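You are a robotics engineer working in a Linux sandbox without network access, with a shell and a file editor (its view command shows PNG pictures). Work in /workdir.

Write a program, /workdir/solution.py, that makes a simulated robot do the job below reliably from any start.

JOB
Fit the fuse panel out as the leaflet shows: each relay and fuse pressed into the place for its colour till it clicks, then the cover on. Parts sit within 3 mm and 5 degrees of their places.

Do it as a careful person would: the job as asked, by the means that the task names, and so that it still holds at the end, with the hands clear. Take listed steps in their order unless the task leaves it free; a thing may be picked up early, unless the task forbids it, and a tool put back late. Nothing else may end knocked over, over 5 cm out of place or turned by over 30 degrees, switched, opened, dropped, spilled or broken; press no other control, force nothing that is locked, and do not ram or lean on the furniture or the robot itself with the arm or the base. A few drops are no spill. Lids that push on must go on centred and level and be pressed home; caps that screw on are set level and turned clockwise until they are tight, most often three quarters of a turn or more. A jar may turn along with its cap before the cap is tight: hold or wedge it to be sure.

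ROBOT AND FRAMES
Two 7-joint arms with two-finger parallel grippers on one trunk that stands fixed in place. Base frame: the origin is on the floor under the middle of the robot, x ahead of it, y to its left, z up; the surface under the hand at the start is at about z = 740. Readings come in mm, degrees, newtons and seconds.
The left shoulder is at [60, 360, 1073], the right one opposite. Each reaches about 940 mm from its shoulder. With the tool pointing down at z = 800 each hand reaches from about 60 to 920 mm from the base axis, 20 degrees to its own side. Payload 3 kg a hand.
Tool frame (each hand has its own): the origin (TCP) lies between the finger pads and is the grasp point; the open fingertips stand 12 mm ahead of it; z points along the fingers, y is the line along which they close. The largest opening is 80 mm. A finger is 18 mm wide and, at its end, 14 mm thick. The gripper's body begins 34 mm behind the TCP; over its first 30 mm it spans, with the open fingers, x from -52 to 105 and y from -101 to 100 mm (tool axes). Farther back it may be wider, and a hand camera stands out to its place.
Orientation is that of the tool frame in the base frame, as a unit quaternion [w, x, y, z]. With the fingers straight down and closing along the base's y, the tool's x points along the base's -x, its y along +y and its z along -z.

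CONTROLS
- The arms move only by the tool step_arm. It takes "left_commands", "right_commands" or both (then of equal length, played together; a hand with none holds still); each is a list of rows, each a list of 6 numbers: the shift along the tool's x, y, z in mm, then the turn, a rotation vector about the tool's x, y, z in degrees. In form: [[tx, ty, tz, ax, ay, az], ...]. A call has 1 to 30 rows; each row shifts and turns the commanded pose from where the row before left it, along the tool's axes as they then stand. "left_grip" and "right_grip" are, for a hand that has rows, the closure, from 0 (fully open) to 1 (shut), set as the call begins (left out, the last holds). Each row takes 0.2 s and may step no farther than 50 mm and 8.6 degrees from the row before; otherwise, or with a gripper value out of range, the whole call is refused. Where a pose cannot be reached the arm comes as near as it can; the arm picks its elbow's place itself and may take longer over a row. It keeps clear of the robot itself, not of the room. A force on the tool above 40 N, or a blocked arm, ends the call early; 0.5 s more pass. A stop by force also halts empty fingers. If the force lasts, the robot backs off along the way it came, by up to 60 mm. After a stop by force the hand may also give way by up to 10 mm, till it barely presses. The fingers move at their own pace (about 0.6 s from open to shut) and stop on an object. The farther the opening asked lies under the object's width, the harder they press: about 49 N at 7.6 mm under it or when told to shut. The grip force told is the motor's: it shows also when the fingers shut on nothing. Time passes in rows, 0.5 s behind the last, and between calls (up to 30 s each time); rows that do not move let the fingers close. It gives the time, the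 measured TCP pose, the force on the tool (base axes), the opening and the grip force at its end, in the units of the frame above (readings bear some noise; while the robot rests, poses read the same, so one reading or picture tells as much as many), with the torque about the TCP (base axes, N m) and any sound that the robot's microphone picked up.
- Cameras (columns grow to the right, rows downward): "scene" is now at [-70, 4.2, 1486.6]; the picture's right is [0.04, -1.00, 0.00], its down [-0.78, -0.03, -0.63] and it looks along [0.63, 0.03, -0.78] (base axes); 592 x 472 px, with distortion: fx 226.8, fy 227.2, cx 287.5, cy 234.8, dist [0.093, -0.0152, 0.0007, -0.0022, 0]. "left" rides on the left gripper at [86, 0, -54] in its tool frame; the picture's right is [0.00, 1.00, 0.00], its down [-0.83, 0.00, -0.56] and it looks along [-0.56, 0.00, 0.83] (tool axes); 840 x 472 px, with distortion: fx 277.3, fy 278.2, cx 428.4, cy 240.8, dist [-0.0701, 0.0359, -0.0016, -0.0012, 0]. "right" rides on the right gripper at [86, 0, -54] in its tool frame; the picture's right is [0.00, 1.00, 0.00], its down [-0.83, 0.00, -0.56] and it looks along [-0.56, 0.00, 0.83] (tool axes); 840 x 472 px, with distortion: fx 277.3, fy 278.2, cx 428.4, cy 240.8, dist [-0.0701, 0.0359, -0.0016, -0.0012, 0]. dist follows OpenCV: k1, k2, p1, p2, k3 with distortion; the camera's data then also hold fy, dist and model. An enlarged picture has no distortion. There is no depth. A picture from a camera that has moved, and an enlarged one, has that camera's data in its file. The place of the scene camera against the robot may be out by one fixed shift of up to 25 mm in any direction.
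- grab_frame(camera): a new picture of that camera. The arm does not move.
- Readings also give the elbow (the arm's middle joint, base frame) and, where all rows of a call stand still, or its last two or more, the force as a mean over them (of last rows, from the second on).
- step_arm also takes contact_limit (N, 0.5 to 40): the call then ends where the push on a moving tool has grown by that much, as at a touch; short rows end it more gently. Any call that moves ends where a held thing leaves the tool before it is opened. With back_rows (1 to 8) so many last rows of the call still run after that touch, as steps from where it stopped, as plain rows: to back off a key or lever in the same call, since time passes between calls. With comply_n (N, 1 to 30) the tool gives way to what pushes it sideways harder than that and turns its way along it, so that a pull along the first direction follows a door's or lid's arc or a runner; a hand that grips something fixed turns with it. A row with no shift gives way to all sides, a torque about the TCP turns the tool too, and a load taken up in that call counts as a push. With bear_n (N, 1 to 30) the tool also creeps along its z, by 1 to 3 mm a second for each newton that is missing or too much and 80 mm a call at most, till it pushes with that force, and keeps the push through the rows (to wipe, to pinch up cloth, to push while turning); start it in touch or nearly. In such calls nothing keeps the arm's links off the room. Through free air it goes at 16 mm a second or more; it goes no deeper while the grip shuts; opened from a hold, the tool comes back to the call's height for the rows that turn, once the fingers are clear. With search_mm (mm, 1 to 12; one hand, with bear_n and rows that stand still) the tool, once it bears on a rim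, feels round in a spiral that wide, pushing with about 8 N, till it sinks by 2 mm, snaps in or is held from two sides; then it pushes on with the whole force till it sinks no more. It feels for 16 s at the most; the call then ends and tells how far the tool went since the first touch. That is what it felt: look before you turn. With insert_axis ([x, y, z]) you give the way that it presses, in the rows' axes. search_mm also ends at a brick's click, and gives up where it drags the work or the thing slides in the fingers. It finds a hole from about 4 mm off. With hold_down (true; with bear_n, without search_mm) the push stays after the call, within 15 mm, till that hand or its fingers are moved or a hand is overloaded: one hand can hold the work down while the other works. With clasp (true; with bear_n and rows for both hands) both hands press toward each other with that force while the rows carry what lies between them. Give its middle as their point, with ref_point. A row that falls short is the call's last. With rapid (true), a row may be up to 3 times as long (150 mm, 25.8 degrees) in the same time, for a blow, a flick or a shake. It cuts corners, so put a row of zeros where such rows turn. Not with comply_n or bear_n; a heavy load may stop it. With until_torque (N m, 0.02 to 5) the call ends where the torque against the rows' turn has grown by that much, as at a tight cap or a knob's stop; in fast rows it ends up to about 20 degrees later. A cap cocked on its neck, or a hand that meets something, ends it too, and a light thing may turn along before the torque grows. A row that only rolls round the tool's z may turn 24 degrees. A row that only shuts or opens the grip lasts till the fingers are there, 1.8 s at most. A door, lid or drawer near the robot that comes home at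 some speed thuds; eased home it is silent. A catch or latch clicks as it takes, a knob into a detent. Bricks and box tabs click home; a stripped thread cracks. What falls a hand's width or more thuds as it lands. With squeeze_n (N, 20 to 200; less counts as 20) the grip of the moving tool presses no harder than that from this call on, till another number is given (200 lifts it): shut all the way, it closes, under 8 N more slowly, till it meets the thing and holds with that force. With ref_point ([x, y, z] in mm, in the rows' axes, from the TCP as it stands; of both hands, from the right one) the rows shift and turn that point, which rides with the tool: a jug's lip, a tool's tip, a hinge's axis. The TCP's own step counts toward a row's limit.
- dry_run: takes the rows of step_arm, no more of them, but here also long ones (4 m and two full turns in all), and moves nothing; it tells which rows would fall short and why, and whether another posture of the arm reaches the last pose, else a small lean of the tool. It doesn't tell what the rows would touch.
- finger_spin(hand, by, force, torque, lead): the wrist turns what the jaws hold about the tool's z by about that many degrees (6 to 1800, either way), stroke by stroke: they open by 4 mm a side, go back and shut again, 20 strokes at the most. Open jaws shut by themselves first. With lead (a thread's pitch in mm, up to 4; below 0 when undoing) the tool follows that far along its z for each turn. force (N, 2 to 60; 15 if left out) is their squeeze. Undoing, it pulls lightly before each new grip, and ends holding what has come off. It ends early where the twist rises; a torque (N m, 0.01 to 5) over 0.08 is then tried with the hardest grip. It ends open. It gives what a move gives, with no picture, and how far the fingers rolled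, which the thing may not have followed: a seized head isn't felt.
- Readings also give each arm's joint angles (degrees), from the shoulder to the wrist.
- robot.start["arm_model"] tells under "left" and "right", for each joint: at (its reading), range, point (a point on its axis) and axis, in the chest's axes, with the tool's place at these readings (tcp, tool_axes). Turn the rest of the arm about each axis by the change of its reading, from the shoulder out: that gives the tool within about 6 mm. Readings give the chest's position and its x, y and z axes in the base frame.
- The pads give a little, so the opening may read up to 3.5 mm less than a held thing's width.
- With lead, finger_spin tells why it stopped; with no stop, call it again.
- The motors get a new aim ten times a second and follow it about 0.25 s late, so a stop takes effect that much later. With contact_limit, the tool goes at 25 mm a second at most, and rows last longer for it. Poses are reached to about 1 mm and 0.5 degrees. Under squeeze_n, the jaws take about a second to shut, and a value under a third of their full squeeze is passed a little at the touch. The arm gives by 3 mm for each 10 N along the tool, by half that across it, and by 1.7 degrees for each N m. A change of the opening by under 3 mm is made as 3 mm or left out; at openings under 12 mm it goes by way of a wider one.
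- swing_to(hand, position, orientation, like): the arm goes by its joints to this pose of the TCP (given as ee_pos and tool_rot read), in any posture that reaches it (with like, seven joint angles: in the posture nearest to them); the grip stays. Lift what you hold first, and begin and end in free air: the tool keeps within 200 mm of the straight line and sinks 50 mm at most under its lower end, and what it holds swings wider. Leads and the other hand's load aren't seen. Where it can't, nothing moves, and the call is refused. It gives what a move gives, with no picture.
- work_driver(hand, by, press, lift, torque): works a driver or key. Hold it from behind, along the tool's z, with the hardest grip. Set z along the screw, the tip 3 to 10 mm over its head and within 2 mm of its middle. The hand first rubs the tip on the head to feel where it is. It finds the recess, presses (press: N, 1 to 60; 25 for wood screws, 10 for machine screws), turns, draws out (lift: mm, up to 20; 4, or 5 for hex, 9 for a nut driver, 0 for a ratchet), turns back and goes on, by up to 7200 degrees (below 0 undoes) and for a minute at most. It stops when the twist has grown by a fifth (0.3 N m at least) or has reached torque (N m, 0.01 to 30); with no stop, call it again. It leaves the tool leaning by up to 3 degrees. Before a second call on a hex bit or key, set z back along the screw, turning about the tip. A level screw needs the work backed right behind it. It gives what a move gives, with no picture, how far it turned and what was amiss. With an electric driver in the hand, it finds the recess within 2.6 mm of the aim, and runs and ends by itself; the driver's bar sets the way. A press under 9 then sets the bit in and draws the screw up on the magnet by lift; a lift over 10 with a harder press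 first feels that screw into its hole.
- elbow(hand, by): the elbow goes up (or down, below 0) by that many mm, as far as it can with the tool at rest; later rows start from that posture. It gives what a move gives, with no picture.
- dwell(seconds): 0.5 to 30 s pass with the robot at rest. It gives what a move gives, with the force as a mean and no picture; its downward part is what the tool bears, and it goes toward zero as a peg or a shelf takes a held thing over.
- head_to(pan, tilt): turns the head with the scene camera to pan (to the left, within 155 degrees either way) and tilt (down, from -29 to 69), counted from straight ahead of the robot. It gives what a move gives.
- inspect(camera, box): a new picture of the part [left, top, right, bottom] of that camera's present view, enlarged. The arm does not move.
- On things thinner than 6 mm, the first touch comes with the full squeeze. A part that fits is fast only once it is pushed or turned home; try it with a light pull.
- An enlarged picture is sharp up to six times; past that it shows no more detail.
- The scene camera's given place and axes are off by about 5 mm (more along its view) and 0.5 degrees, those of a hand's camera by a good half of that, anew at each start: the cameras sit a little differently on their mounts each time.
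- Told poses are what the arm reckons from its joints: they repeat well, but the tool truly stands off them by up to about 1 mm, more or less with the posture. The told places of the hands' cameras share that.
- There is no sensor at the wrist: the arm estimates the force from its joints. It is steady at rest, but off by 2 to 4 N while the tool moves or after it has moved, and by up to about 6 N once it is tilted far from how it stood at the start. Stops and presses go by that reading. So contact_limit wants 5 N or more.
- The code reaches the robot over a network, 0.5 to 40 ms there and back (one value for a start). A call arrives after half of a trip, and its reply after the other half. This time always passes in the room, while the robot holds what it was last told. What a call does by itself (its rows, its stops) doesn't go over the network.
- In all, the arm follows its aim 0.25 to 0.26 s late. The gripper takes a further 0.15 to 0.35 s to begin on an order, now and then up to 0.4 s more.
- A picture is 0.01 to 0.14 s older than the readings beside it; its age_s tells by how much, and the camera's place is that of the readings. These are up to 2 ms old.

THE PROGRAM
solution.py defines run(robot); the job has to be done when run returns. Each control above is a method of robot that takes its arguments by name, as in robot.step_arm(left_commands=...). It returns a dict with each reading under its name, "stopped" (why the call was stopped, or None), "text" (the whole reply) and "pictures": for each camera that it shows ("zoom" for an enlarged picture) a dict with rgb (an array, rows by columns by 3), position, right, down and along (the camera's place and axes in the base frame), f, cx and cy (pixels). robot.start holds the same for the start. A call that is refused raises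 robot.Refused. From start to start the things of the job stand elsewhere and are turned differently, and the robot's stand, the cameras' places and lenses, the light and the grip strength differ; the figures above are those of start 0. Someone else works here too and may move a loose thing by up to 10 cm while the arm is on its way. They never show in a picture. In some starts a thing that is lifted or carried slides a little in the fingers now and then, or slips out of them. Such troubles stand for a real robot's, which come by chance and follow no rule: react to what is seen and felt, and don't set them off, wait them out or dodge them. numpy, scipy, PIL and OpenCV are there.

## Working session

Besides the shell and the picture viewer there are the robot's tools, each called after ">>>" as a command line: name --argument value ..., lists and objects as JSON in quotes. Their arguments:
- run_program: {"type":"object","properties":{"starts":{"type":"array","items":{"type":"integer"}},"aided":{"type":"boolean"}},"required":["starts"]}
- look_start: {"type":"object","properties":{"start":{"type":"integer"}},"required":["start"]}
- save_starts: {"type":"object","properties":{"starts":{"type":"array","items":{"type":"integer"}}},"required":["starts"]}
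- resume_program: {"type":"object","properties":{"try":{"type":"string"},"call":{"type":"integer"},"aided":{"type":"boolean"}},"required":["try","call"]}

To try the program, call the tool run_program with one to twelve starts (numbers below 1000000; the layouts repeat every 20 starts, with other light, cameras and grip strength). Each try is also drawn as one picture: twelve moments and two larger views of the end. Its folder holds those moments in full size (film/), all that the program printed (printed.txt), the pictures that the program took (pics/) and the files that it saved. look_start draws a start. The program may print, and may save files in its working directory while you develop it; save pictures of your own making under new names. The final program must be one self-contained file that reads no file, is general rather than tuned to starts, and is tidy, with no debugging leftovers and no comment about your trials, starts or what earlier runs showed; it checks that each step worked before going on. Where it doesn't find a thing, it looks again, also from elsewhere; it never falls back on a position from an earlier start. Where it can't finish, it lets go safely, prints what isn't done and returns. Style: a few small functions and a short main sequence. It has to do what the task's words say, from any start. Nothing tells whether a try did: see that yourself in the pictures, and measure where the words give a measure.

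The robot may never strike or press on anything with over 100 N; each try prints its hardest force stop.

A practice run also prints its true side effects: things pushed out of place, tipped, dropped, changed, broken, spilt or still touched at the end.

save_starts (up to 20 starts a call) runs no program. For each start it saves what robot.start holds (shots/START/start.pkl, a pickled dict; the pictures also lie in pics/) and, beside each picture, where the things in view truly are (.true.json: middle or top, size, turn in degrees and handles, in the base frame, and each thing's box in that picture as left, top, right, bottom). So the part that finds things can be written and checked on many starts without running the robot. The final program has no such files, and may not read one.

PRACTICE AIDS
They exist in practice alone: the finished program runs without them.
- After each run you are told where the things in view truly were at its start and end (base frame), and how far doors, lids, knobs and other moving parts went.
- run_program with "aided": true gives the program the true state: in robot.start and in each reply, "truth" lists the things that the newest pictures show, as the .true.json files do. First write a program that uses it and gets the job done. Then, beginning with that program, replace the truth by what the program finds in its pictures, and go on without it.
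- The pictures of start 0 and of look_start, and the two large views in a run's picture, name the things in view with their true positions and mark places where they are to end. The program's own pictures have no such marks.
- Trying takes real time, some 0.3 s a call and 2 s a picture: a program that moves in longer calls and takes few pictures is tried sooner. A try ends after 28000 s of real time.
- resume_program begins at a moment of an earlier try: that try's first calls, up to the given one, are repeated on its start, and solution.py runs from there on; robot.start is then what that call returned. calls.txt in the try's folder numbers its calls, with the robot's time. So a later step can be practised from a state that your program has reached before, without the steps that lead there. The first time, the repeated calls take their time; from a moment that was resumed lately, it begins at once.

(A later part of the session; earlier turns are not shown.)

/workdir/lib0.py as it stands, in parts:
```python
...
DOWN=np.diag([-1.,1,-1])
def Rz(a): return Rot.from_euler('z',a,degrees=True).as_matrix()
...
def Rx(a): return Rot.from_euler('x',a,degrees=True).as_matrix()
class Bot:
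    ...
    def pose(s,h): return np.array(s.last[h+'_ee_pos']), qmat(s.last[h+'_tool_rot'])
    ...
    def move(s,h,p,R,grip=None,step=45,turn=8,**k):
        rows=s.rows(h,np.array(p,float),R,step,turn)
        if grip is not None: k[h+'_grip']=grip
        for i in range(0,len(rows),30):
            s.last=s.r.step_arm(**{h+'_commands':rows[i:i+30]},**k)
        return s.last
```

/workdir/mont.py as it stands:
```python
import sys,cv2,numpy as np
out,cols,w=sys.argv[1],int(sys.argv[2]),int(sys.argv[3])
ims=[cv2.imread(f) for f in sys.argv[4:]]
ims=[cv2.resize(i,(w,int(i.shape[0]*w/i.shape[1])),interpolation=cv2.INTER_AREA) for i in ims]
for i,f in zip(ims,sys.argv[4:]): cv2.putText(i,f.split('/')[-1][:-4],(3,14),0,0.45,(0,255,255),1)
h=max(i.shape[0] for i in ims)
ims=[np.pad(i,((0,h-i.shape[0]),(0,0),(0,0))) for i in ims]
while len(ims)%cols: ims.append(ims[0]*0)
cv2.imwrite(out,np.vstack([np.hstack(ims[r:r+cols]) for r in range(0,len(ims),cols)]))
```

View /workdir/v/a.png

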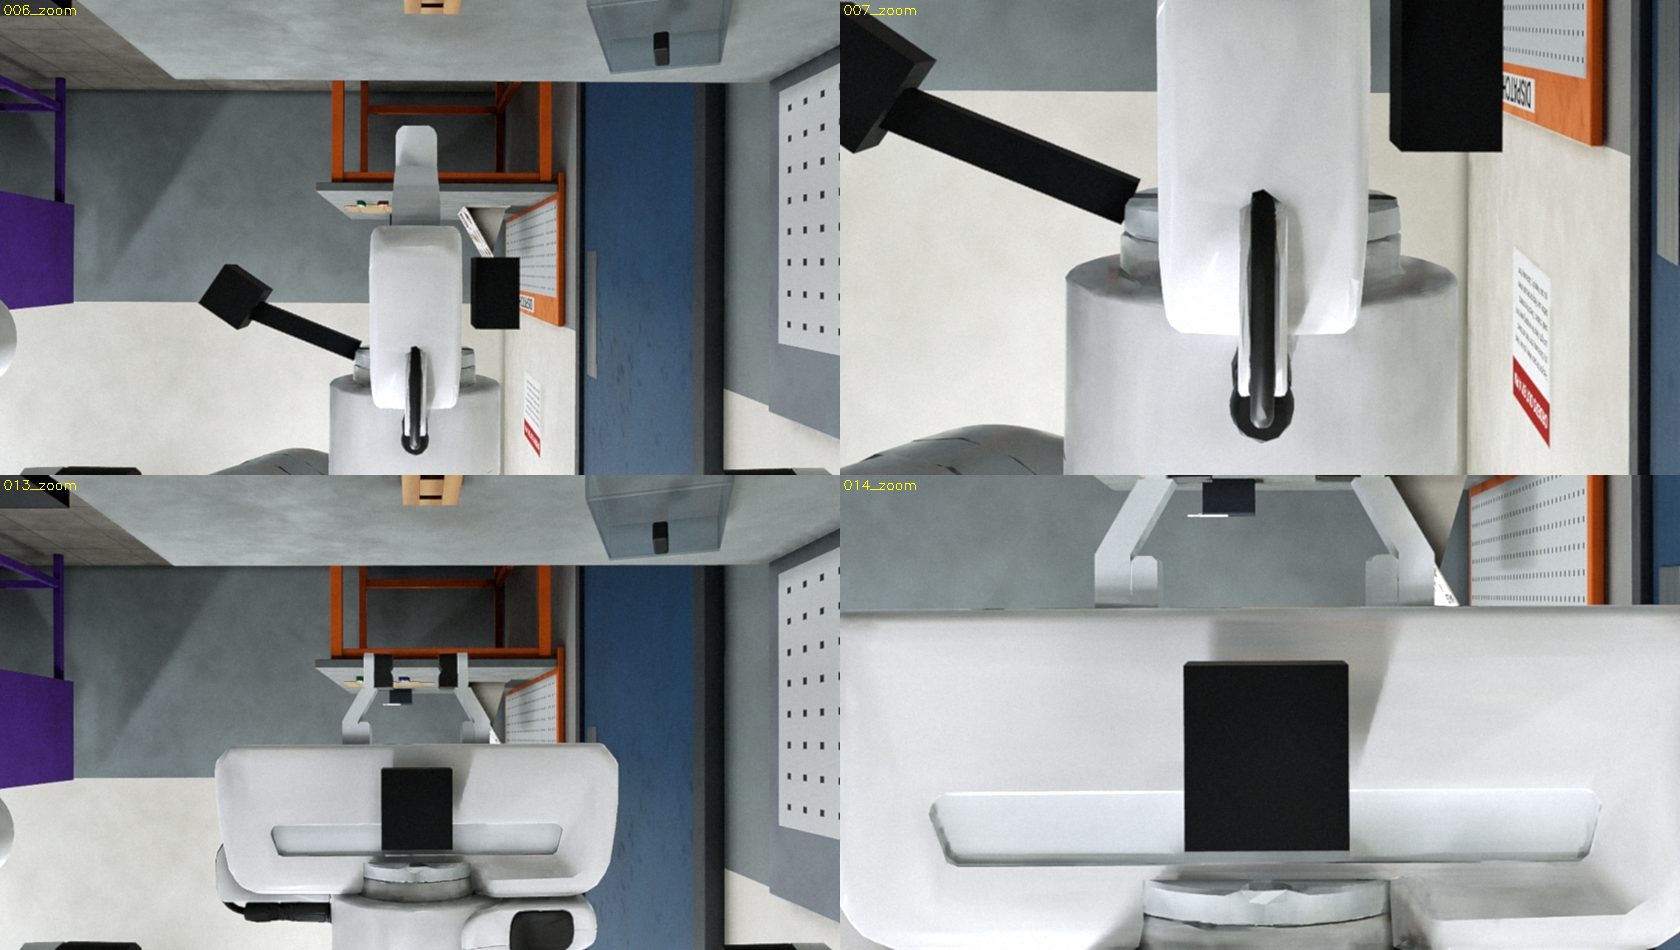

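View /workdir/v/b.png

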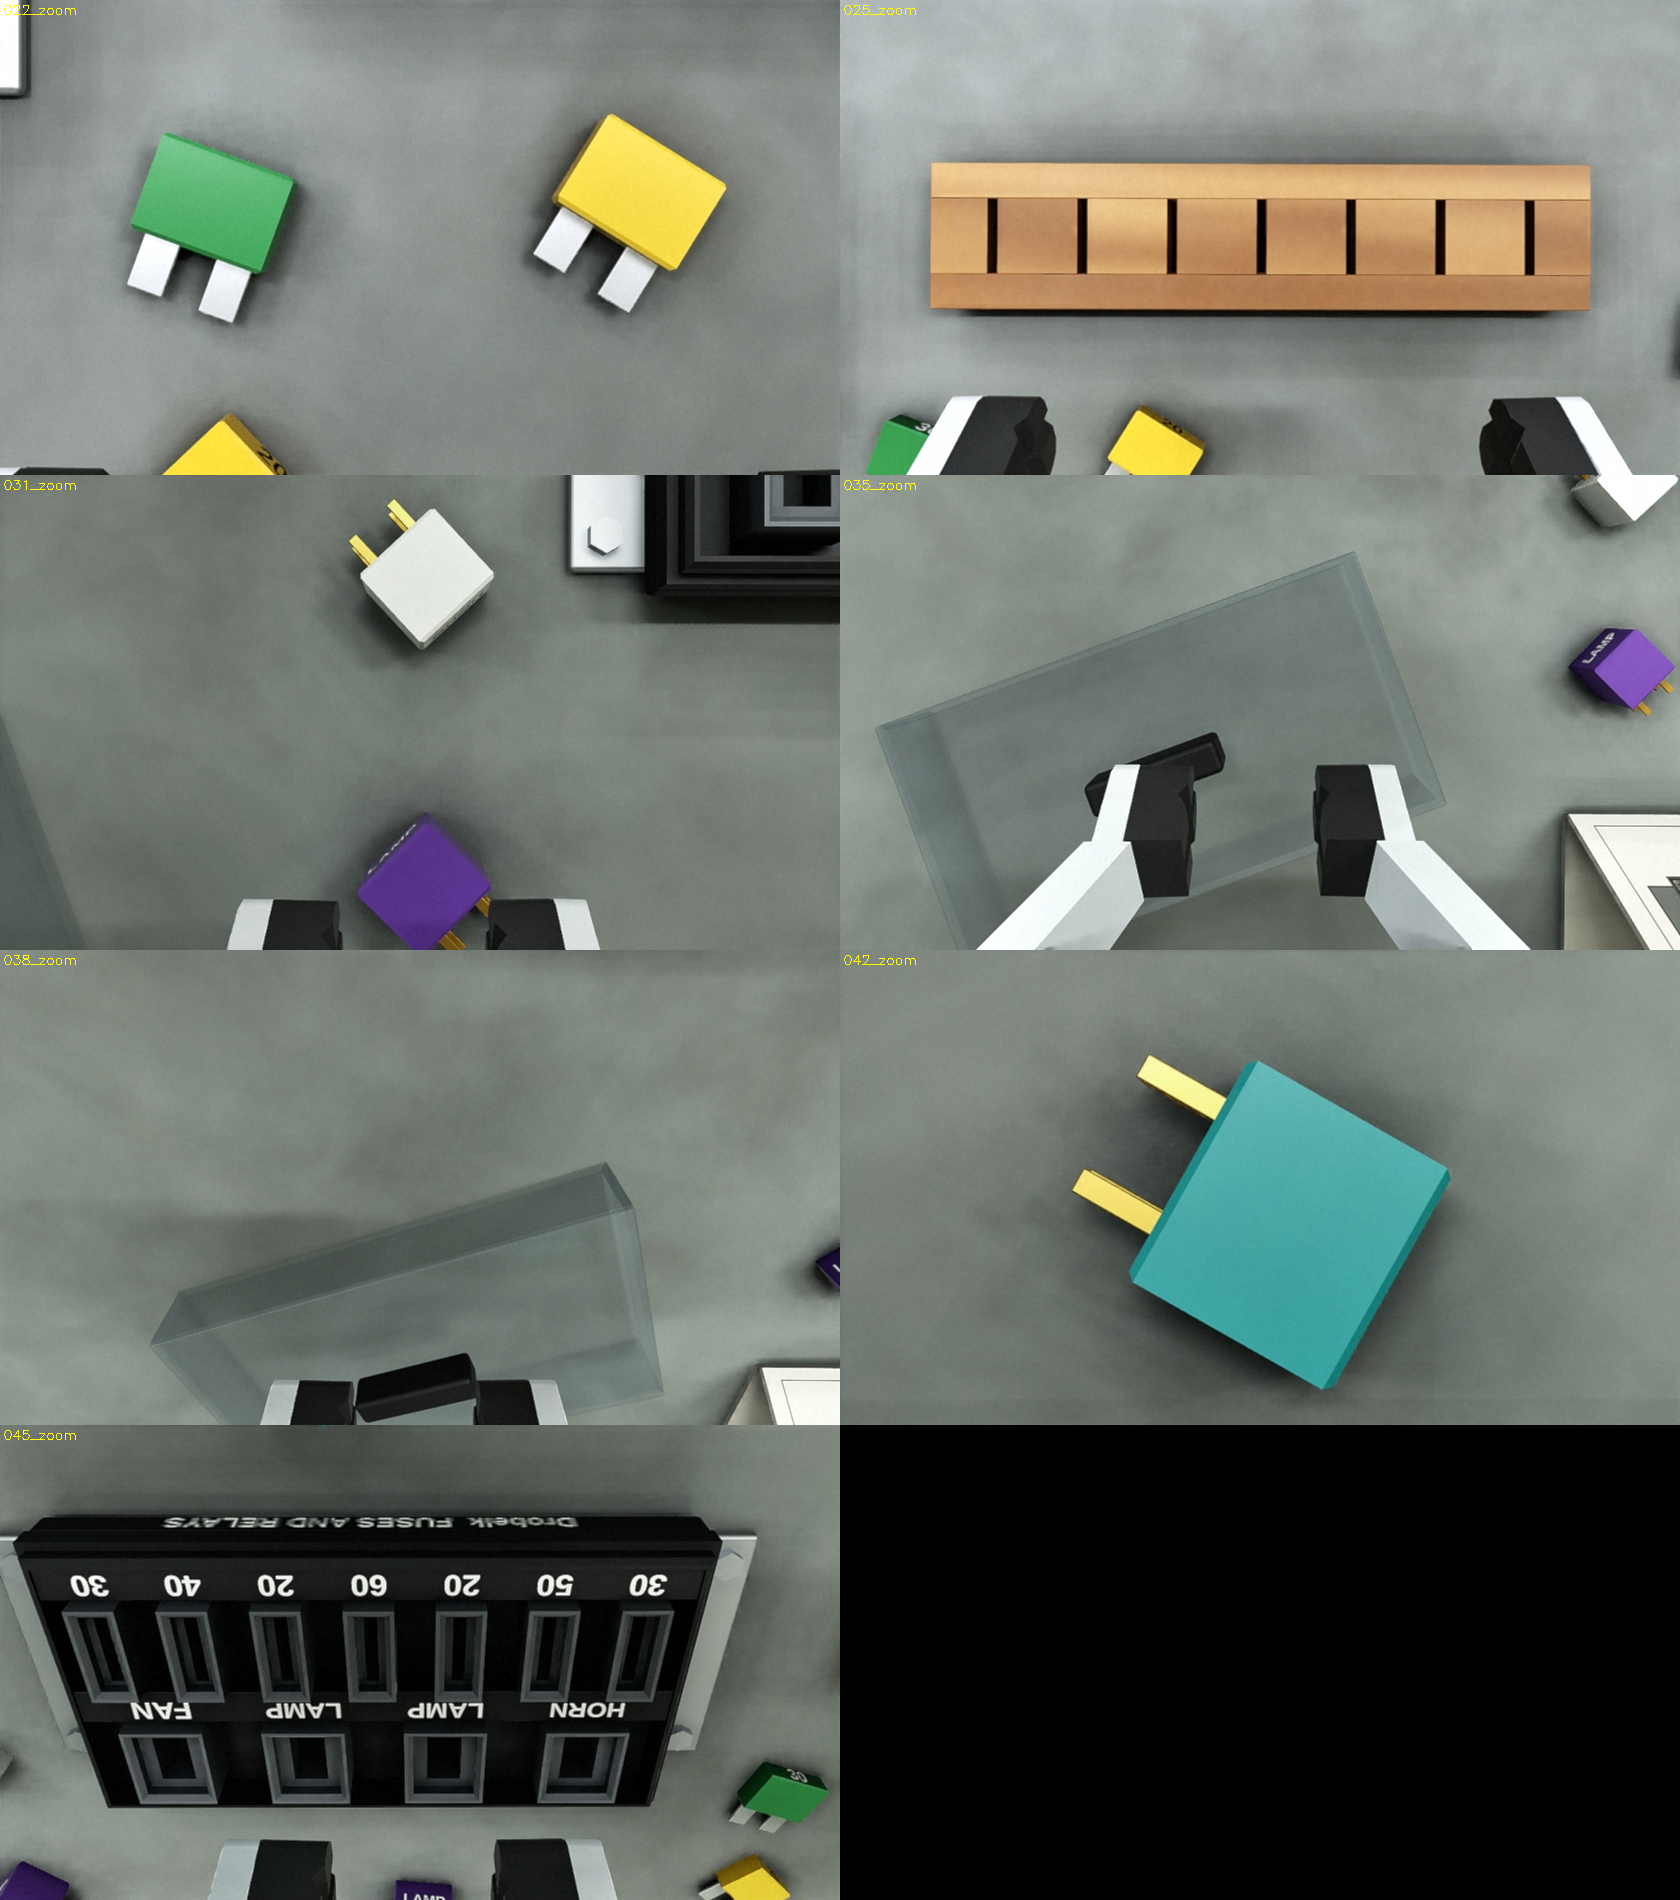

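```bash
cd /workdir; cat > dev.py <<'EOF'
import json,cv2,numpy as np
def load(p):
    d=json.load(open(p+'.json')); d={k:(np.array(v,float) if isinstance(v,list) and k!='things' else v) for k,v in d.items()}
    d['rgb']=cv2.imread(p+'.png')[:,:,::-1].copy(); return d
def ray(c,u,v): return c['along']+(u-c['cx'])/c['f']*c['right']+(v-c['cy'])/c['f']*c['down']
def onz(c,u,v,z):
    r=ray(c,u,v); return c['position']+r*(z-c['position'][2])/r[2]
def tri(*obs):
    A=0;b=0
    for c,u,v in obs:
        r=ray(c,u,v); r=r/np.linalg.norm(r); M=np.eye(3)-np.outer(r,r); A=A+M; b=b+M@c['position']
    return np.linalg.solve(A,b)
np.set_printoptions(precision=2,suppress=True,linewidth=160)
EOF
python3 -c "
from dev import *
a=load('runs/002_start0/pics/009_zoom'); b=load('runs/003_start0/pics/045_zoom'); c=load('runs/002_start0/pics/010_zoom')
print(tri((a,84,107),(b,62,1612-1425)),tri((a,665,107),(b,674,1612-1425)),tri((a,100,369),(b,142,1803-1425)),tri((a,648,370),(b,616,1801-1425)))
print('corner',tri((a,62,64),(b,14,1540-1425)),tri((a,693,64),(b,722,1541-1425)))
print('flange',tri((a,722,103),(b,757,1535-1425)),tri((a,722,359),(b,696,1749-1425)))
for uv in [(577,39),(717,39),(577,360),(717,360),(590,51),(705,51),(590,348),(705,348),(607,70),(690,70),(607,333),(690,333),(633,91),(669,91),(633,322),(669,322)]: print(uv,onz(c,*uv,780),onz(c,*uv,772))
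d=load('runs/003_start0/pics/022_zoom')
for uv,z in [((165,134),748),((297,180),748),((130,226),748),((263,273),748),((145,234),745),((180,246),745),((128,285),745),((162,297),745),((199,311),745),((233,323),745)]: print(uv,onz(d,*uv,z))
d=load('runs/003_start0/pics/042_zoom')
for uv,z in [((1256-840,1061-950),762),((1449-840,1168-950),762),((1324-840,1389-950),762),((1131-840,1281-950),762),((1149-840,1055-950),756),((1137-840,1076-950),756),((1085-840,1170-950),756),((1073-840,1190-950),756)]: print(uv,onz(d,*uv,z))
"
python3 - <<'EOF'
import cv2,numpy as np
ims=[]
for s,c in [(3,'left'),(5,'left'),(7,'left'),(13,'left'),(6,'right'),(9,'right'),(11,'right'),(1,'right'),(12,'left')]:
    import json
    im=cv2.imread(f'/workdir/shots/{s}/pics/000_{c}.png')
    th=json.load(open(f'/workdir/shots/{s}/pics/000_{c}.true.json'))['things']
    t=[t for t in th if ('fuse' in t['name'] or 'relay' in t['name']) and t['size'][0]<30 and (t['centre'][2] not in (744,751))]
    if not t: t=[t for t in th if t['centre'][:2] in ([458,-214],[511,367])]
    if not t: print('none',s); continue
    b=t[0]['box']; u=(b[0]+b[2])//2; v=(b[1]+b[3])//2
    im=np.pad(im,((100,100),(100,100),(0,0)))
    im=cv2.resize(im[v+40:v+160,u+20:u+180],None,fx=3,fy=3,interpolation=cv2.INTER_CUBIC); cv2.putText(im,str(s),(5,20),0,.7,(0,255,255),2); ims.append(im)
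while len(ims)%3: ims.append(ims[0]*0)
cv2.imwrite('/workdir/v/a.png',np.vstack([np.hstack(ims[r:r+3]) for r in range(0,len(ims),3)]))
EOF
```

```text
[ 536.2  -145.67  774.53] [536.1   43.34 774.9 ] [ 621.73 -140.1   774.07] [621.47  38.81 773.29]
corner [ 518.08 -161.04  761.54] [518.18  58.4  762.25]
flange [526.48  79.72 741.12] [624.29  79.71 741.89]
(577, 39) [537.29 -58.25 780.  ] [535.37 -59.26 772.  ]
(717, 39) [537.28 -42.95 780.  ] [535.36 -43.26 772.  ]
(577, 360) [572.37 -58.13 780.  ] [572.04 -59.13 772.  ]
(717, 360) [572.34 -42.84 780.  ] [572.   -43.16 772.  ]
(590, 51) [538.6  -56.82 780.  ] [536.74 -57.77 772.  ]
(705, 51) [538.59 -44.25 780.  ] [536.73 -44.63 772.  ]
(590, 348) [571.06 -56.71 780.  ] [570.67 -57.65 772.  ]
(705, 348) [571.03 -44.16 780.  ] [570.63 -44.53 772.  ]
(607, 70) [540.68 -54.96 780.  ] [538.91 -55.82 772.  ]
(690, 70) [540.67 -45.89 780.  ] [538.9  -46.34 772.  ]
(607, 333) [569.42 -54.86 780.  ] [568.95 -55.72 772.  ]
(690, 333) [569.4 -45.8 780. ] [568.93 -46.25 772.  ]
(633, 91) [542.97 -52.11 780.  ] [541.31 -52.84 772.  ]
(669, 91) [542.97 -48.17 780.  ] [541.3  -48.73 772.  ]
(633, 322) [568.21 -52.03 780.  ] [567.69 -52.75 772.  ]
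(669, 322) [568.2 -48.1 780. ] [567.68 -48.65 772.  ]
(165, 134) [633.57 115.49 748.  ]
(297, 180) [643.45 143.45 748.  ]
(130, 226) [653.06 107.98 748.  ]
(263, 273) [663.14 136.16 748.  ]
(145, 234) [654.74 110.14 745.  ]
(180, 246) [657.37 117.68 745.  ]
(128, 285) [665.74 106.42 745.  ]
(162, 297) [668.36 113.75 745.  ]
(199, 311) [671.41 121.73 745.  ]
(233, 323) [674.03 129.06 745.  ]
(416, 111) [446.16 -69.44 762.  ]
(609, 218) [457.84 -48.47 762.  ]
(484, 439) [481.84 -62.13 762.  ]
(291, 331) [470.05 -83.08 762.  ]
(309, 105) [444.97 -81.46 756.  ]
(297, 126) [447.33 -82.81 756.  ]
(245, 220) [457.88 -88.67 756.  ]
(233, 240) [460.12 -90.03 756.  ]Traceback (most recent call last):
  File "<stdin>", line 10, in <module>
KeyError: 'box'
```

View /workdir/v/a.png

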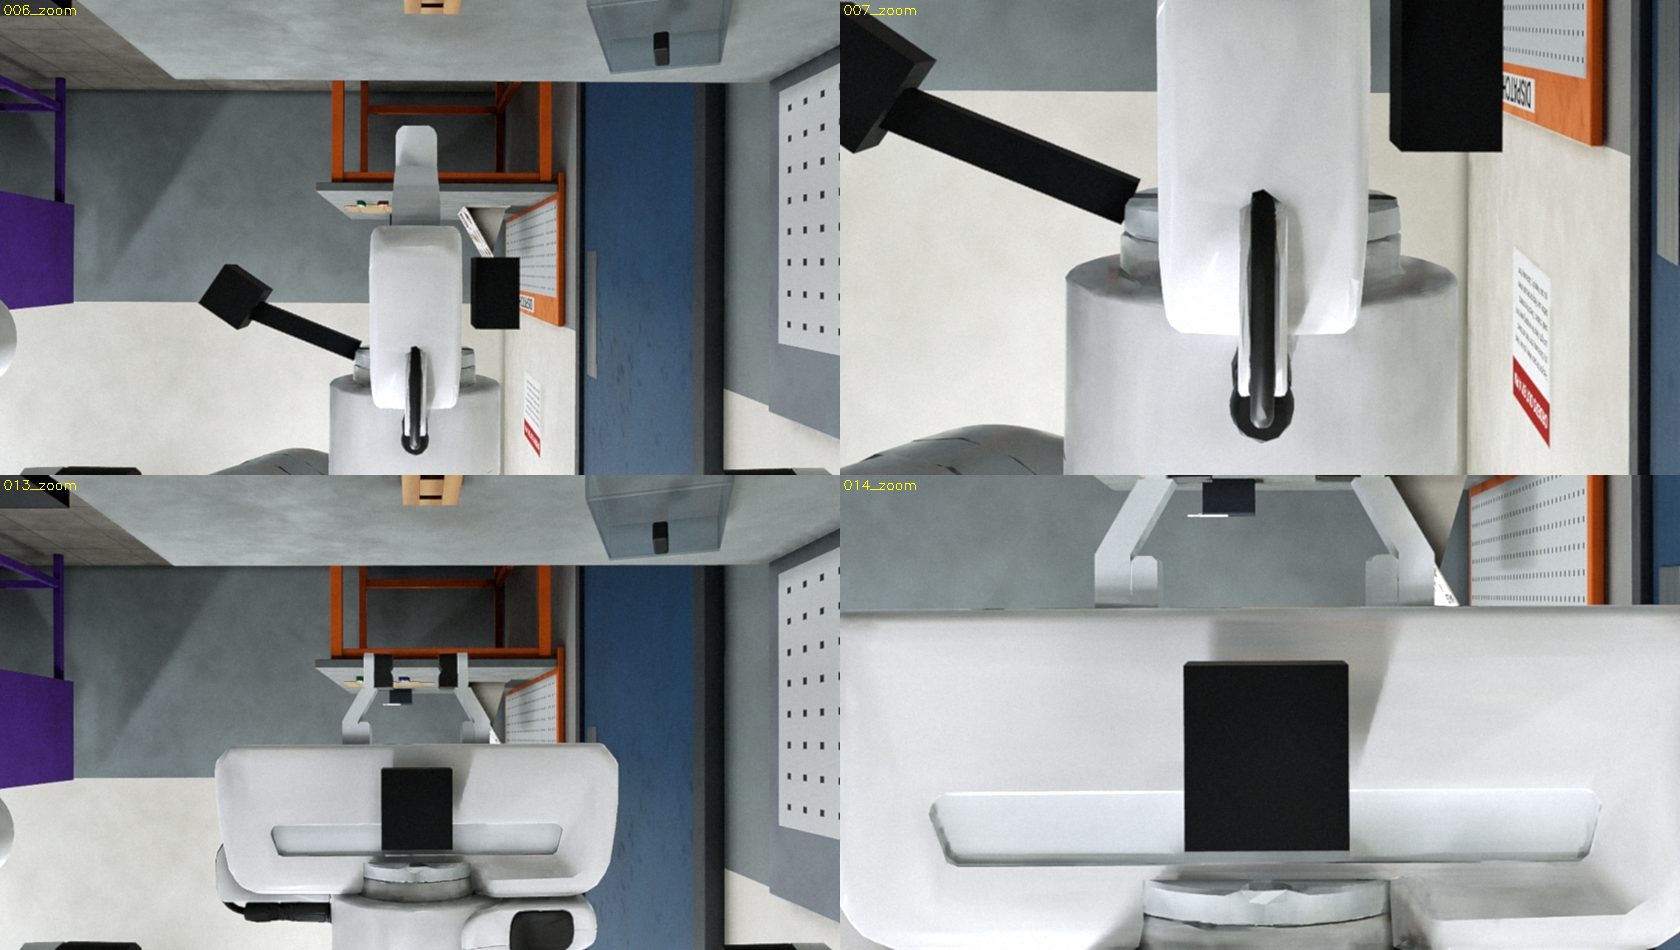

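```bash
cd /workdir; cat lib0.py > solution.py; cat >> solution.py <<'EOF'
CAM=np.array([86,0,-54.])
def run(robot):
    b=Bot(robot)
    def mv(h,p,R,n=2,**k):
        r=b.move(h,p,R,**k)
        st=r['stopped']
        for i in range(n-1): r=b.move(h,p,R)
        e=np.array(r[h+'_ee_pos'])-p
        print(h,np.round(p),'err',np.round(e,1),np.round(np.degrees(Rot.from_matrix(R.T@b.pose(h)[1]).as_rotvec()),1),st,r[h+'_joint angles'],r[h+'_finger_gap'],r[h+'_wrist_force'],[l for l in r['text'].split('\n') if not l.startswith(('left','right','chest','head','clock'))])
        return r
    def grip(h,g,**k):
        b.last=robot.step_arm(**{h+'_commands':[[0]*6]*4,h+'_grip':g},**k); r=b.last
        print('grip',h,r[h+'_finger_gap'],r[h+'_grip_force'],r['left_wrist_force'],r['right_wrist_force'],r['stopped'])
    d=Rz(98)@np.array([1.,0,0]); c=np.array([690,359,740.])
    R=Rz(-82)@DOWN
    p=c+d*2+[0,0,13.5]
    mv('left',p+[0,0,60],R,grip=1-45/80)
    robot.inspect(camera='left',box=[288,161,568,319])
    mv('left',p,R,step=15)
    robot.inspect(camera='left',box=[328,200,528,312])
    grip('left',1)
    mv('left',p+[0,0,120],R)
    robot.inspect(camera='left',box=[328,200,528,312])
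    H=np.array([430,0,890.])
    RA=Rx(-45)@Rz(-90)@DOWN
    print(RA)
    mv('left',H,RA)
    RB=Rx(45)@DOWN
    part=RA@np.array([0,0,9.])+H
    zb=RB[:,2]
    mv('right',part-zb*80,RB,grip=1-22/80)
    robot.inspect(camera='right',box=[288,141,568,299])
    for s in (45,35,30,25,22,20):
        mv('right',part-zb*s,RB,step=10,n=1)
    robot.inspect(camera='right',box=[328,200,528,312])
    robot.inspect(camera='left',box=[328,200,528,312])
    robot.inspect(camera='scene',box=[220,150,370,270])
    grip('right',1)
    grip('left',1-45/80)
    robot.inspect(camera='right',box=[328,200,528,312])
    mv('left',H-RA[:,2]*40,RA,step=15)
    robot.inspect(camera='left',box=[328,160,528,272])
    mv('left',[450,400,1000],DOWN)
    mv('right',[554,-50,850],DOWN)
    robot.inspect(camera='right',box=[328,160,528,312])
EOF
```

```text
(no output)
```

>>> run_program --starts '[0]'

```text
start 0: the program ran to its end; ended at 32 s after 35 calls; force stops 0; side effects: panel fuse1 is still touched; picture: runs/004_start0/film.png
truly, at the start (base frame, mm): fuse panel cover middle [759.0, -443.0, 768.0], turned 110.0 degrees; green blade fuse middle [605.0, 437.0, 744.0], turned 82.0 degrees; red blade fuse middle [690.0, 359.0, 744.0], turned 98.0 degrees; yellow blade fuse middle [717.0, 124.0, 744.0], turned -47.0 degrees; blue blade fuse middle [415.0, 58.0, 744.0], turned 68.0 degrees; yellow blade fuse middle [652.0, 212.0, 744.0], turned -32.0 degrees; orange blade fuse middle [373.0, 132.0, 744.0], turned 0.0 degrees; green blade fuse middle [655.0, 123.0, 744.0], turned -20.0 degrees; white plug-in relay middle [626.0, -230.0, 751.0], turned -137.0 degrees; purple plug-in relay middle [722.0, -223.0, 751.0], turned 46.0 degrees; purple plug-in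 relay middle [734.0, -35.0, 751.0], turned -8.0 degrees; teal plug-in relay middle [461.0, -69.0, 751.0], turned -120.0 degrees; relay strip middle [535.0, -335.0, 749.0], turned -90.0 degrees; fuse strip middle [565.0, 255.0, 749.0], turned -90.0 degrees; leaflet middle [889.0, -38.0, 873.0], turned -90.0 degrees
truly, at the end (base frame, mm): fuse panel cover middle [759.0, -443.0, 768.0], turned 110.0 degrees; green blade fuse middle [605.0, 437.0, 744.0], turned 82.0 degrees; red blade fuse middle [555.0, -50.0, 831.0], turned 90.0 degrees; yellow blade fuse middle [717.0, 124.0, 744.0], turned -47.0 degrees; blue blade fuse middle [415.0, 58.0, 744.0], turned 68.0 degrees; yellow blade fuse middle [652.0, 212.0, 744.0], turned -32.0 degrees; orange blade fuse middle [373.0, 132.0, 744.0], turned 0.0 degrees; green blade fuse middle [655.0, 123.0, 744.0], turned -20.0 degrees; white plug-in relay middle [626.0, -230.0, 751.0], turned -137.0 degrees; purple plug-in relay middle [722.0, -223.0, 751.0], turned 46.0 degrees; purple plug-in relay middle [734.0, -35.0, 751.0], turned -8.0 degrees; teal plug-in relay middle [461.0, -69.0, 751.0], turned -120.0 degrees; relay strip middle [535.0, -335.0, 749.0], turned -90.0 degrees; fuse strip middle [565.0, 255.0, 749.0], turned -90.0 degrees; leaflet middle [889.0, -38.0, 873.0], turned -90.0 degrees
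left [690. 361. 814.] err [-0.1 -0.2  0. ] [ 0.1  0.1 -0.1] None [-4.6, 35.4, 4.6, 108.8, -4.7, 36.1, -78.9] 45.1 [-0.2, 0.3, -0.6] []
left [690. 361. 754.] err [-0.4  0.  -0.7] [-0.3  0.1 -0.1] None [-4.2, 42.9, 4.0, 106.7, -5.6, 30.3, -78.2] 45.1 [1.0, 0.0, 0.6] []
grip left 28.1 49.2 [0.3, 1.0, 1.5] [-1.5, -1.1, -1.3] None
left [690. 361. 874.] err [-0.1 -0.8 -0.4] [-0.1  0.1 -0.2] None [-5.6, 28.7, 5.9, 109.5, -4.4, 41.9, -78.9] 28.1 [-0.7, 1.4, -1.0] []
[[-2.22044605e-16  1.00000000e+00  0.00000000e+00]
 [ 7.07106781e-01  1.57009246e-16 -7.07106781e-01]
 [-7.07106781e-01 -1.57009246e-16 -7.07106781e-01]]
left [430.   0. 890.] err [ 1.2  0.6 -0.6] [-0.3  0.3 -0.2] None [-11.8, 16.5, 53.2, 139.6, 87.6, 21.0, -134.7] 28.1 [-1.2, 1.3, 0.4] []
right [430. -63. 940.] err [ 0.5  0.2 -0.4] [0.1 0.1 0. ] None [26.6, -2.6, 5.4, 147.9, 81.1, 37.6, -37.2] 21.6 [-1.1, -1.0, -0.8] []
right [430. -38. 915.] err [-0.8 -0.9  0.1] [0.1 0.1 0. ] None [28.2, 2.9, 7.2, 145.0, 86.8, 35.0, -41.2] 21.6 [0.3, -0.9, -0.7] []
right [430. -31. 908.] err [ 0.7  0.1 -0.6] [-0.  -0.3 -0.2] None [28.7, 4.8, 7.7, 143.8, 89.0, 33.9, -43.1] 21.6 [-2.0, 0.4, -0.8] []
right [430. -28. 905.] err [-0.3  0.2  1.2] [-0.   0.1  0. ] None [28.9, 5.4, 8.0, 143.4, 89.0, 33.9, -42.6] 21.6 [-0.1, -1.0, -0.3] []
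right [430. -24. 901.] err [0.7 0.1 0.2] [-0.   0.1 -0.1] None [29.1, 6.5, 8.1, 142.7, 89.8, 33.6, -43.4] 21.6 [-0.9, -0.4, -3.3] []
right [430. -22. 899.] err [-0.5 -0.1 -0.4] [-0.   0.1  0. ] None [29.2, 6.9, 8.3, 142.6, 90.5, 33.3, -43.8] 21.6 [-1.4, -0.2, -1.6] []
right [430. -21. 898.] err [ 0.5 -0.4 -0.2] [-0.  -0.4  0.2] None [29.3, 7.2, 8.5, 142.4, 91.5, 32.8, -44.5] 21.6 [-0.1, -0.4, -1.6] []
grip right 7.8 49.4 [-0.5, -1.0, -0.5] [0.4, 1.6, -1.1] None
grip left 45.1 0.1 [-0.8, -0.8, 1.0] [-0.5, -0.5, -2.0] None
left [430.  28. 918.] err [-0.8 -0.5 -0.1] [-0.2  0.1 -0.2] None [-16.0, 5.5, 53.5, 144.1, 85.3, 30.3, -129.8] 45.1 [-0.1, -0.1, -0.1] []
left [ 450  400 1000] err [ 0.2 -1.  -0.2] [-0.3  0.   0.3] None [-56.1, -33.0, 50.6, 151.2, 30.5, 55.2, -29.4] 45.1 [0.2, -0.5, -1.4] []
right [554 -50 850] err [0.1 0.3 0. ] [-0.1  0.  -0.1] None [46.6, 25.7, -14.4, 120.0, 10.8, 35.4, 24.7] 7.8 [-1.5, -0.7, -0.2] []
```

```bash
cd /workdir; python3 mont.py v/a.png 3 560 runs/004_start0/pics/*zoom.png
```

```text
(no output)
```

View /workdir/v/a.png

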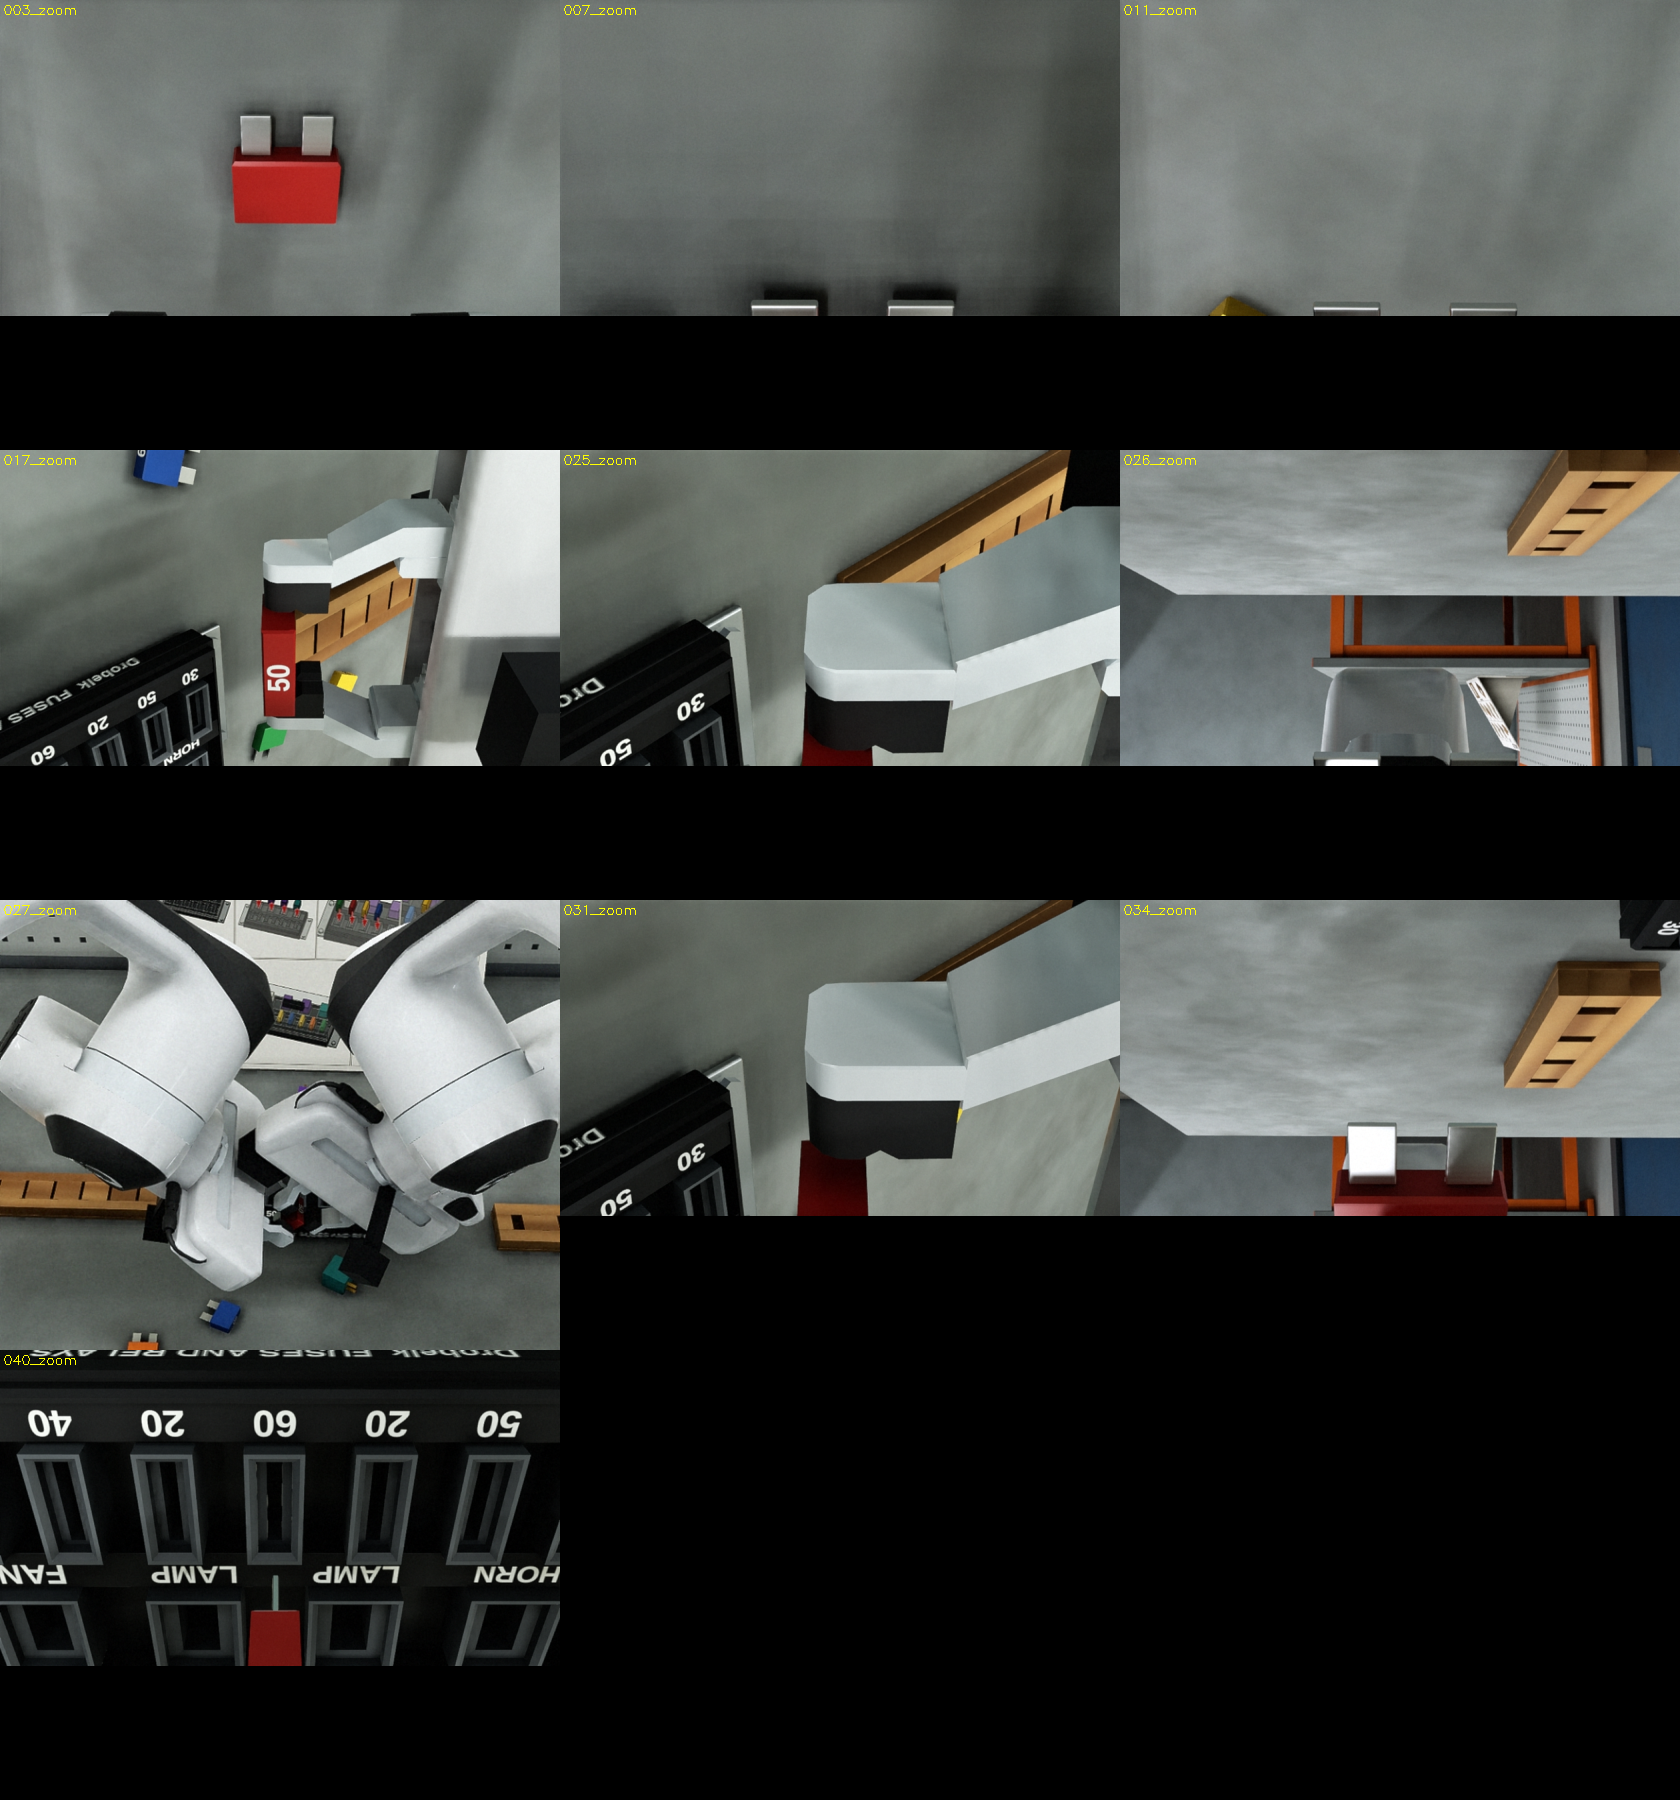

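```bash
cd /workdir; cat >> lib0.py <<'EOF'
CAM=np.array([86,0,-54.])
CAX=np.array([[0,1,0],[-0.8267,0,-0.5626],[-0.5626,0,0.8267]])
def extra(r): return [l for l in r['text'].split('\n') if not l.startswith(('left','right','chest','head','clock'))]
def zoom(b,h,pt,half):
    p,R=b.pose(h); q=CAX@(R.T@(np.array(pt,float)-p)-CAM)
    u,v=428.4+277.3*q[0]/q[2],240.8+278*q[1]/q[2]; hv=max(277*half/q[2],40); hu=hv*1.78
    u=np.clip(u,hu,840-hu); v=np.clip(v,hv,472-hv)
    return b.r.inspect(camera=h,box=[int(u-hu),int(v-hv),int(u+hu),int(v+hv)])
EOF
cat lib0.py > solution.py; cat >> solution.py <<'EOF'
def run(robot):
    b=Bot(robot); h='right'
    def show(tag,p=None):
        r=b.last; e=np.array(r[h+'_ee_pos'])-(0 if p is None else p)
        print(tag,r['clock'],np.round(e,1),np.round(np.degrees(Rot.from_matrix(DOWN.T@b.pose(h)[1]).as_rotvec()),1),r[h+'_wrist_force'],r[h+'_finger_gap'],r['stopped'],extra(r))
    def raw(rows,**k): b.last=robot.step_arm(right_commands=rows,**k)
    p=np.array([554,8,830.])
    b.move(h,p,DOWN); show('move',p)
    for i in range(3): raw([[0]*6]); show('zero',p)
    for i in range(5): b.move(h,p,DOWN); show('corr',p)
    for i in range(4): raw([[0,0.3,0,0,0,0]]); show('y+.3',p)
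    for i in range(3): b.move(h,p,DOWN); show('corr',p)
    zoom(b,h,[554,8,808],38)
    p=np.array([554,8,806.]); b.move(h,p,DOWN,step=8); show('move',p); b.move(h,p,DOWN,step=8); show('move',p)
    zoom(b,h,[554,8,790],30)
    for i in range(14):
        raw([[0,0,1,0,0,0]]*2); show('down')
        if b.last['stopped'] or b.last[h+'_wrist_force'][2]>33: break
    zoom(b,h,[554,8,780],30)
    raw([[0]*6]*3,right_grip=1-14/80); show('open')
    b.move(h,[554,8,850],DOWN); show('up')
    zoom(b,h,[554,8,785],30)
    b.move(h,[554,-300,900],DOWN,grip=1-30/80)
    for g in (30,60):
        raw([[0]*6]*4,right_grip=1-g/80); show('g'); zoom(b,h,b.pose(h)[0],30)
EOF
```

```text
(no output)
```

```bash
cd /workdir; tail -3 runs/004_start0/calls.txt
```

```text
33 31.5 s step_arm
34 32.2 s step_arm
35 32.2 s inspect
```

>>> resume_program --try "004_start0" --call 34

```text
start 0: the program ran to its end; ended at 62 s after 38 calls; force stops 0; side effects: none; picture: runs/005_start0/film.png
truly, at the start (base frame, mm): fuse panel cover middle [759.0, -443.0, 768.0], turned 110.0 degrees; green blade fuse middle [605.0, 437.0, 744.0], turned 82.0 degrees; red blade fuse middle [690.0, 359.0, 744.0], turned 98.0 degrees; yellow blade fuse middle [717.0, 124.0, 744.0], turned -47.0 degrees; blue blade fuse middle [415.0, 58.0, 744.0], turned 68.0 degrees; yellow blade fuse middle [652.0, 212.0, 744.0], turned -32.0 degrees; orange blade fuse middle [373.0, 132.0, 744.0], turned 0.0 degrees; green blade fuse middle [655.0, 123.0, 744.0], turned -20.0 degrees; white plug-in relay middle [626.0, -230.0, 751.0], turned -137.0 degrees; purple plug-in relay middle [722.0, -223.0, 751.0], turned 46.0 degrees; purple plug-in relay middle [734.0, -35.0, 751.0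], turned -8.0 degrees; teal plug-in relay middle [461.0, -69.0, 751.0], turned -120.0 degrees; relay strip middle [535.0, -335.0, 749.0], turned -90.0 degrees; fuse strip middle [565.0, 255.0, 749.0], turned -90.0 degrees; leaflet middle [889.0, -38.0, 873.0], turned -90.0 degrees
truly, at the end (base frame, mm): fuse panel cover middle [759.0, -443.0, 768.0], turned 110.0 degrees; green blade fuse middle [605.0, 437.0, 744.0], turned 82.0 degrees; red blade fuse middle [551.0, 8.0, 782.0], turned 90.0 degrees; yellow blade fuse middle [717.0, 124.0, 744.0], turned -47.0 degrees; blue blade fuse middle [415.0, 58.0, 744.0], turned 68.0 degrees; yellow blade fuse middle [652.0, 212.0, 744.0], turned -32.0 degrees; orange blade fuse middle [373.0, 132.0, 744.0], turned 0.0 degrees; green blade fuse middle [655.0, 123.0, 744.0], turned -20.0 degrees; white plug-in relay middle [626.0, -230.0, 751.0], turned -137.0 degrees; purple plug-in relay middle [722.0, -223.0, 751.0], turned 46.0 degrees; purple plug-in relay middle [734.0, -35.0, 751.0], turned -8.0 degrees; teal plug-in relay middle [461.0, -69.0, 751.0], turned -120.0 degrees; relay strip middle [535.0, -335.0, 749.0], turned -90.0 degrees; fuse strip middle [565.0, 255.0, 749.0], turned -90.0 degrees; leaflet middle [889.0, -38.0, 873.0], turned -90.0 degrees
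move 33.1 [-0.4  0.3 -0.8] [0.  0.1 0. ] [-2.7, -1.5, -0.6] 7.8 None []
zero 33.8 [-0.5  0.2 -0.6] [-0.1  0.1 -0.1] [-2.4, -1.2, 0.2] 7.8 None []
zero 34.5 [-0.5  0.2 -0.5] [-0.1  0.1 -0.1] [-2.4, -1.2, 0.1] 7.8 None []
zero 35.2 [-0.5  0.2 -0.6] [-0.1  0.1 -0.1] [-2.5, -1.1, 0.2] 7.8 None []
corr 35.9 [-0.4  0.2  0.2] [-0.1  0.1 -0.1] [-1.5, -2.9, 1.2] 7.8 None []
corr 36.6 [0.5 0.4 0.4] [0.3 0.  0.5] [-1.2, -1.6, -0.4] 7.8 None []
corr 37.3 [ 0.5 -1.1 -0.9] [-0.1 -0.5  0. ] [-2.4, -0.7, -0.7] 7.8 None []
corr 38.0 [-0.5  0.   0.3] [-0.1  0.   0. ] [-1.3, -0.8, -0.7] 7.8 None []
corr 38.7 [-0.5  0.   0.2] [-0.1  0.  -0.1] [-1.3, -0.9, -0.8] 7.8 None []
y+.3 39.4 [-0.5  0.   0.2] [-0.1  0.  -0.1] [-1.2, -0.8, -0.6] 7.8 None []
y+.3 40.1 [-0.5  1.2  0. ] [-0.1  0.  -0.1] [-2.0, -2.6, -0.7] 7.8 None []
y+.3 40.8 [-0.5  1.1  0. ] [-0.1  0.  -0.1] [-2.0, -2.6, -0.7] 7.8 None []
y+.3 41.5 [-0.5  1.1  0. ] [-0.1  0.  -0.1] [-2.0, -2.5, -0.7] 7.8 None []
corr 42.2 [0.5 0.7 0.4] [ 0.3  0.5 -0.1] [-1.7, -1.6, 0.4] 7.8 None []
corr 42.9 [ 0.5 -0.4  0.2] [ 0.2 -0.2 -0.1] [-1.6, -1.1, -0.3] 7.8 None []
corr 43.6 [-0.8  0.6 -0.6] [-0.2 -0.2 -0.1] [-0.4, -1.1, -1.7] 7.8 None []
move 44.7 [0.2 0.  0. ] [-0.2  0.3  0.3] [-2.9, -1.1, 1.5] 7.8 None []
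move 45.4 [0.3 0.  0.1] [ 0.2 -0.3 -0.1] [-2.3, -2.3, -1.0] 7.8 None []
down 46.3 [554.5   8.2 805.5] [ 0.2 -0.3 -0.1] [-2.0, -2.5, 3.3] 7.8 None []
down 47.2 [554.7   8.4 805.5] [ 0.2 -0.3  0. ] [-3.1, -3.5, 6.1] 7.8 None []
down 48.1 [554.5   8.4 805.4] [ 0.2 -0.5  0. ] [-3.0, -4.8, 9.7] 7.8 None []
down 49.0 [554.4   8.3 805.4] [ 0.1 -0.6  0. ] [-4.1, -3.9, 13.4] 7.8 None []
down 49.9 [554.4   8.5 805.4] [ 0.2 -0.7  0. ] [-6.2, -7.0, 18.3] 7.8 None []
down 50.8 [554.3   8.4 805.4] [ 0.1 -0.7  0. ] [-7.3, -6.4, 22.0] 7.8 None []
down 51.7 [554.4   8.7 805.4] [ 0.2 -0.6  0. ] [-11.1, -8.1, 27.4] 7.8 None []
down 52.6 [554.2   9.  805.4] [ 0.2 -0.8  0. ] [-10.8, -9.1, 30.5] 7.8 None []
down 53.5 [554.1   9.3 805.3] [ 0.2 -0.9  0. ] [-13.8, -9.3, 34.9] 7.8 None []
open 55.8 [554.2   9.3 805.3] [ 0.3 -0.8 -0.1] [-3.6, -2.3, -0.7] 13.8 None []
up 56.6 [554.6   5.9 832.5] [-0.1  0.7 -0.1] [-1.6, -1.2, -0.9] 13.8 None []
g 59.8 [ 552.9 -299.5  900.4] [-0.2  0.3  0.1] [-2.3, 1.1, -2.2] 30.0 None []
g 61.6 [ 552.5 -299.6  900.3] [-0.2 -0.2  0.1] [-0.9, 0.4, -1.1] 59.9 None []
```

```bash
cd /workdir; python3 mont.py v/a.png 2 700 runs/005_start0/pics/*zoom.png; ls runs/005_start0/pics/*zoom.png
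```

```text
runs/005_start0/pics/059_zoom.png
runs/005_start0/pics/063_zoom.png
runs/005_start0/pics/074_zoom.png
runs/005_start0/pics/078_zoom.png
runs/005_start0/pics/081_zoom.png
runs/005_start0/pics/083_zoom.png
```

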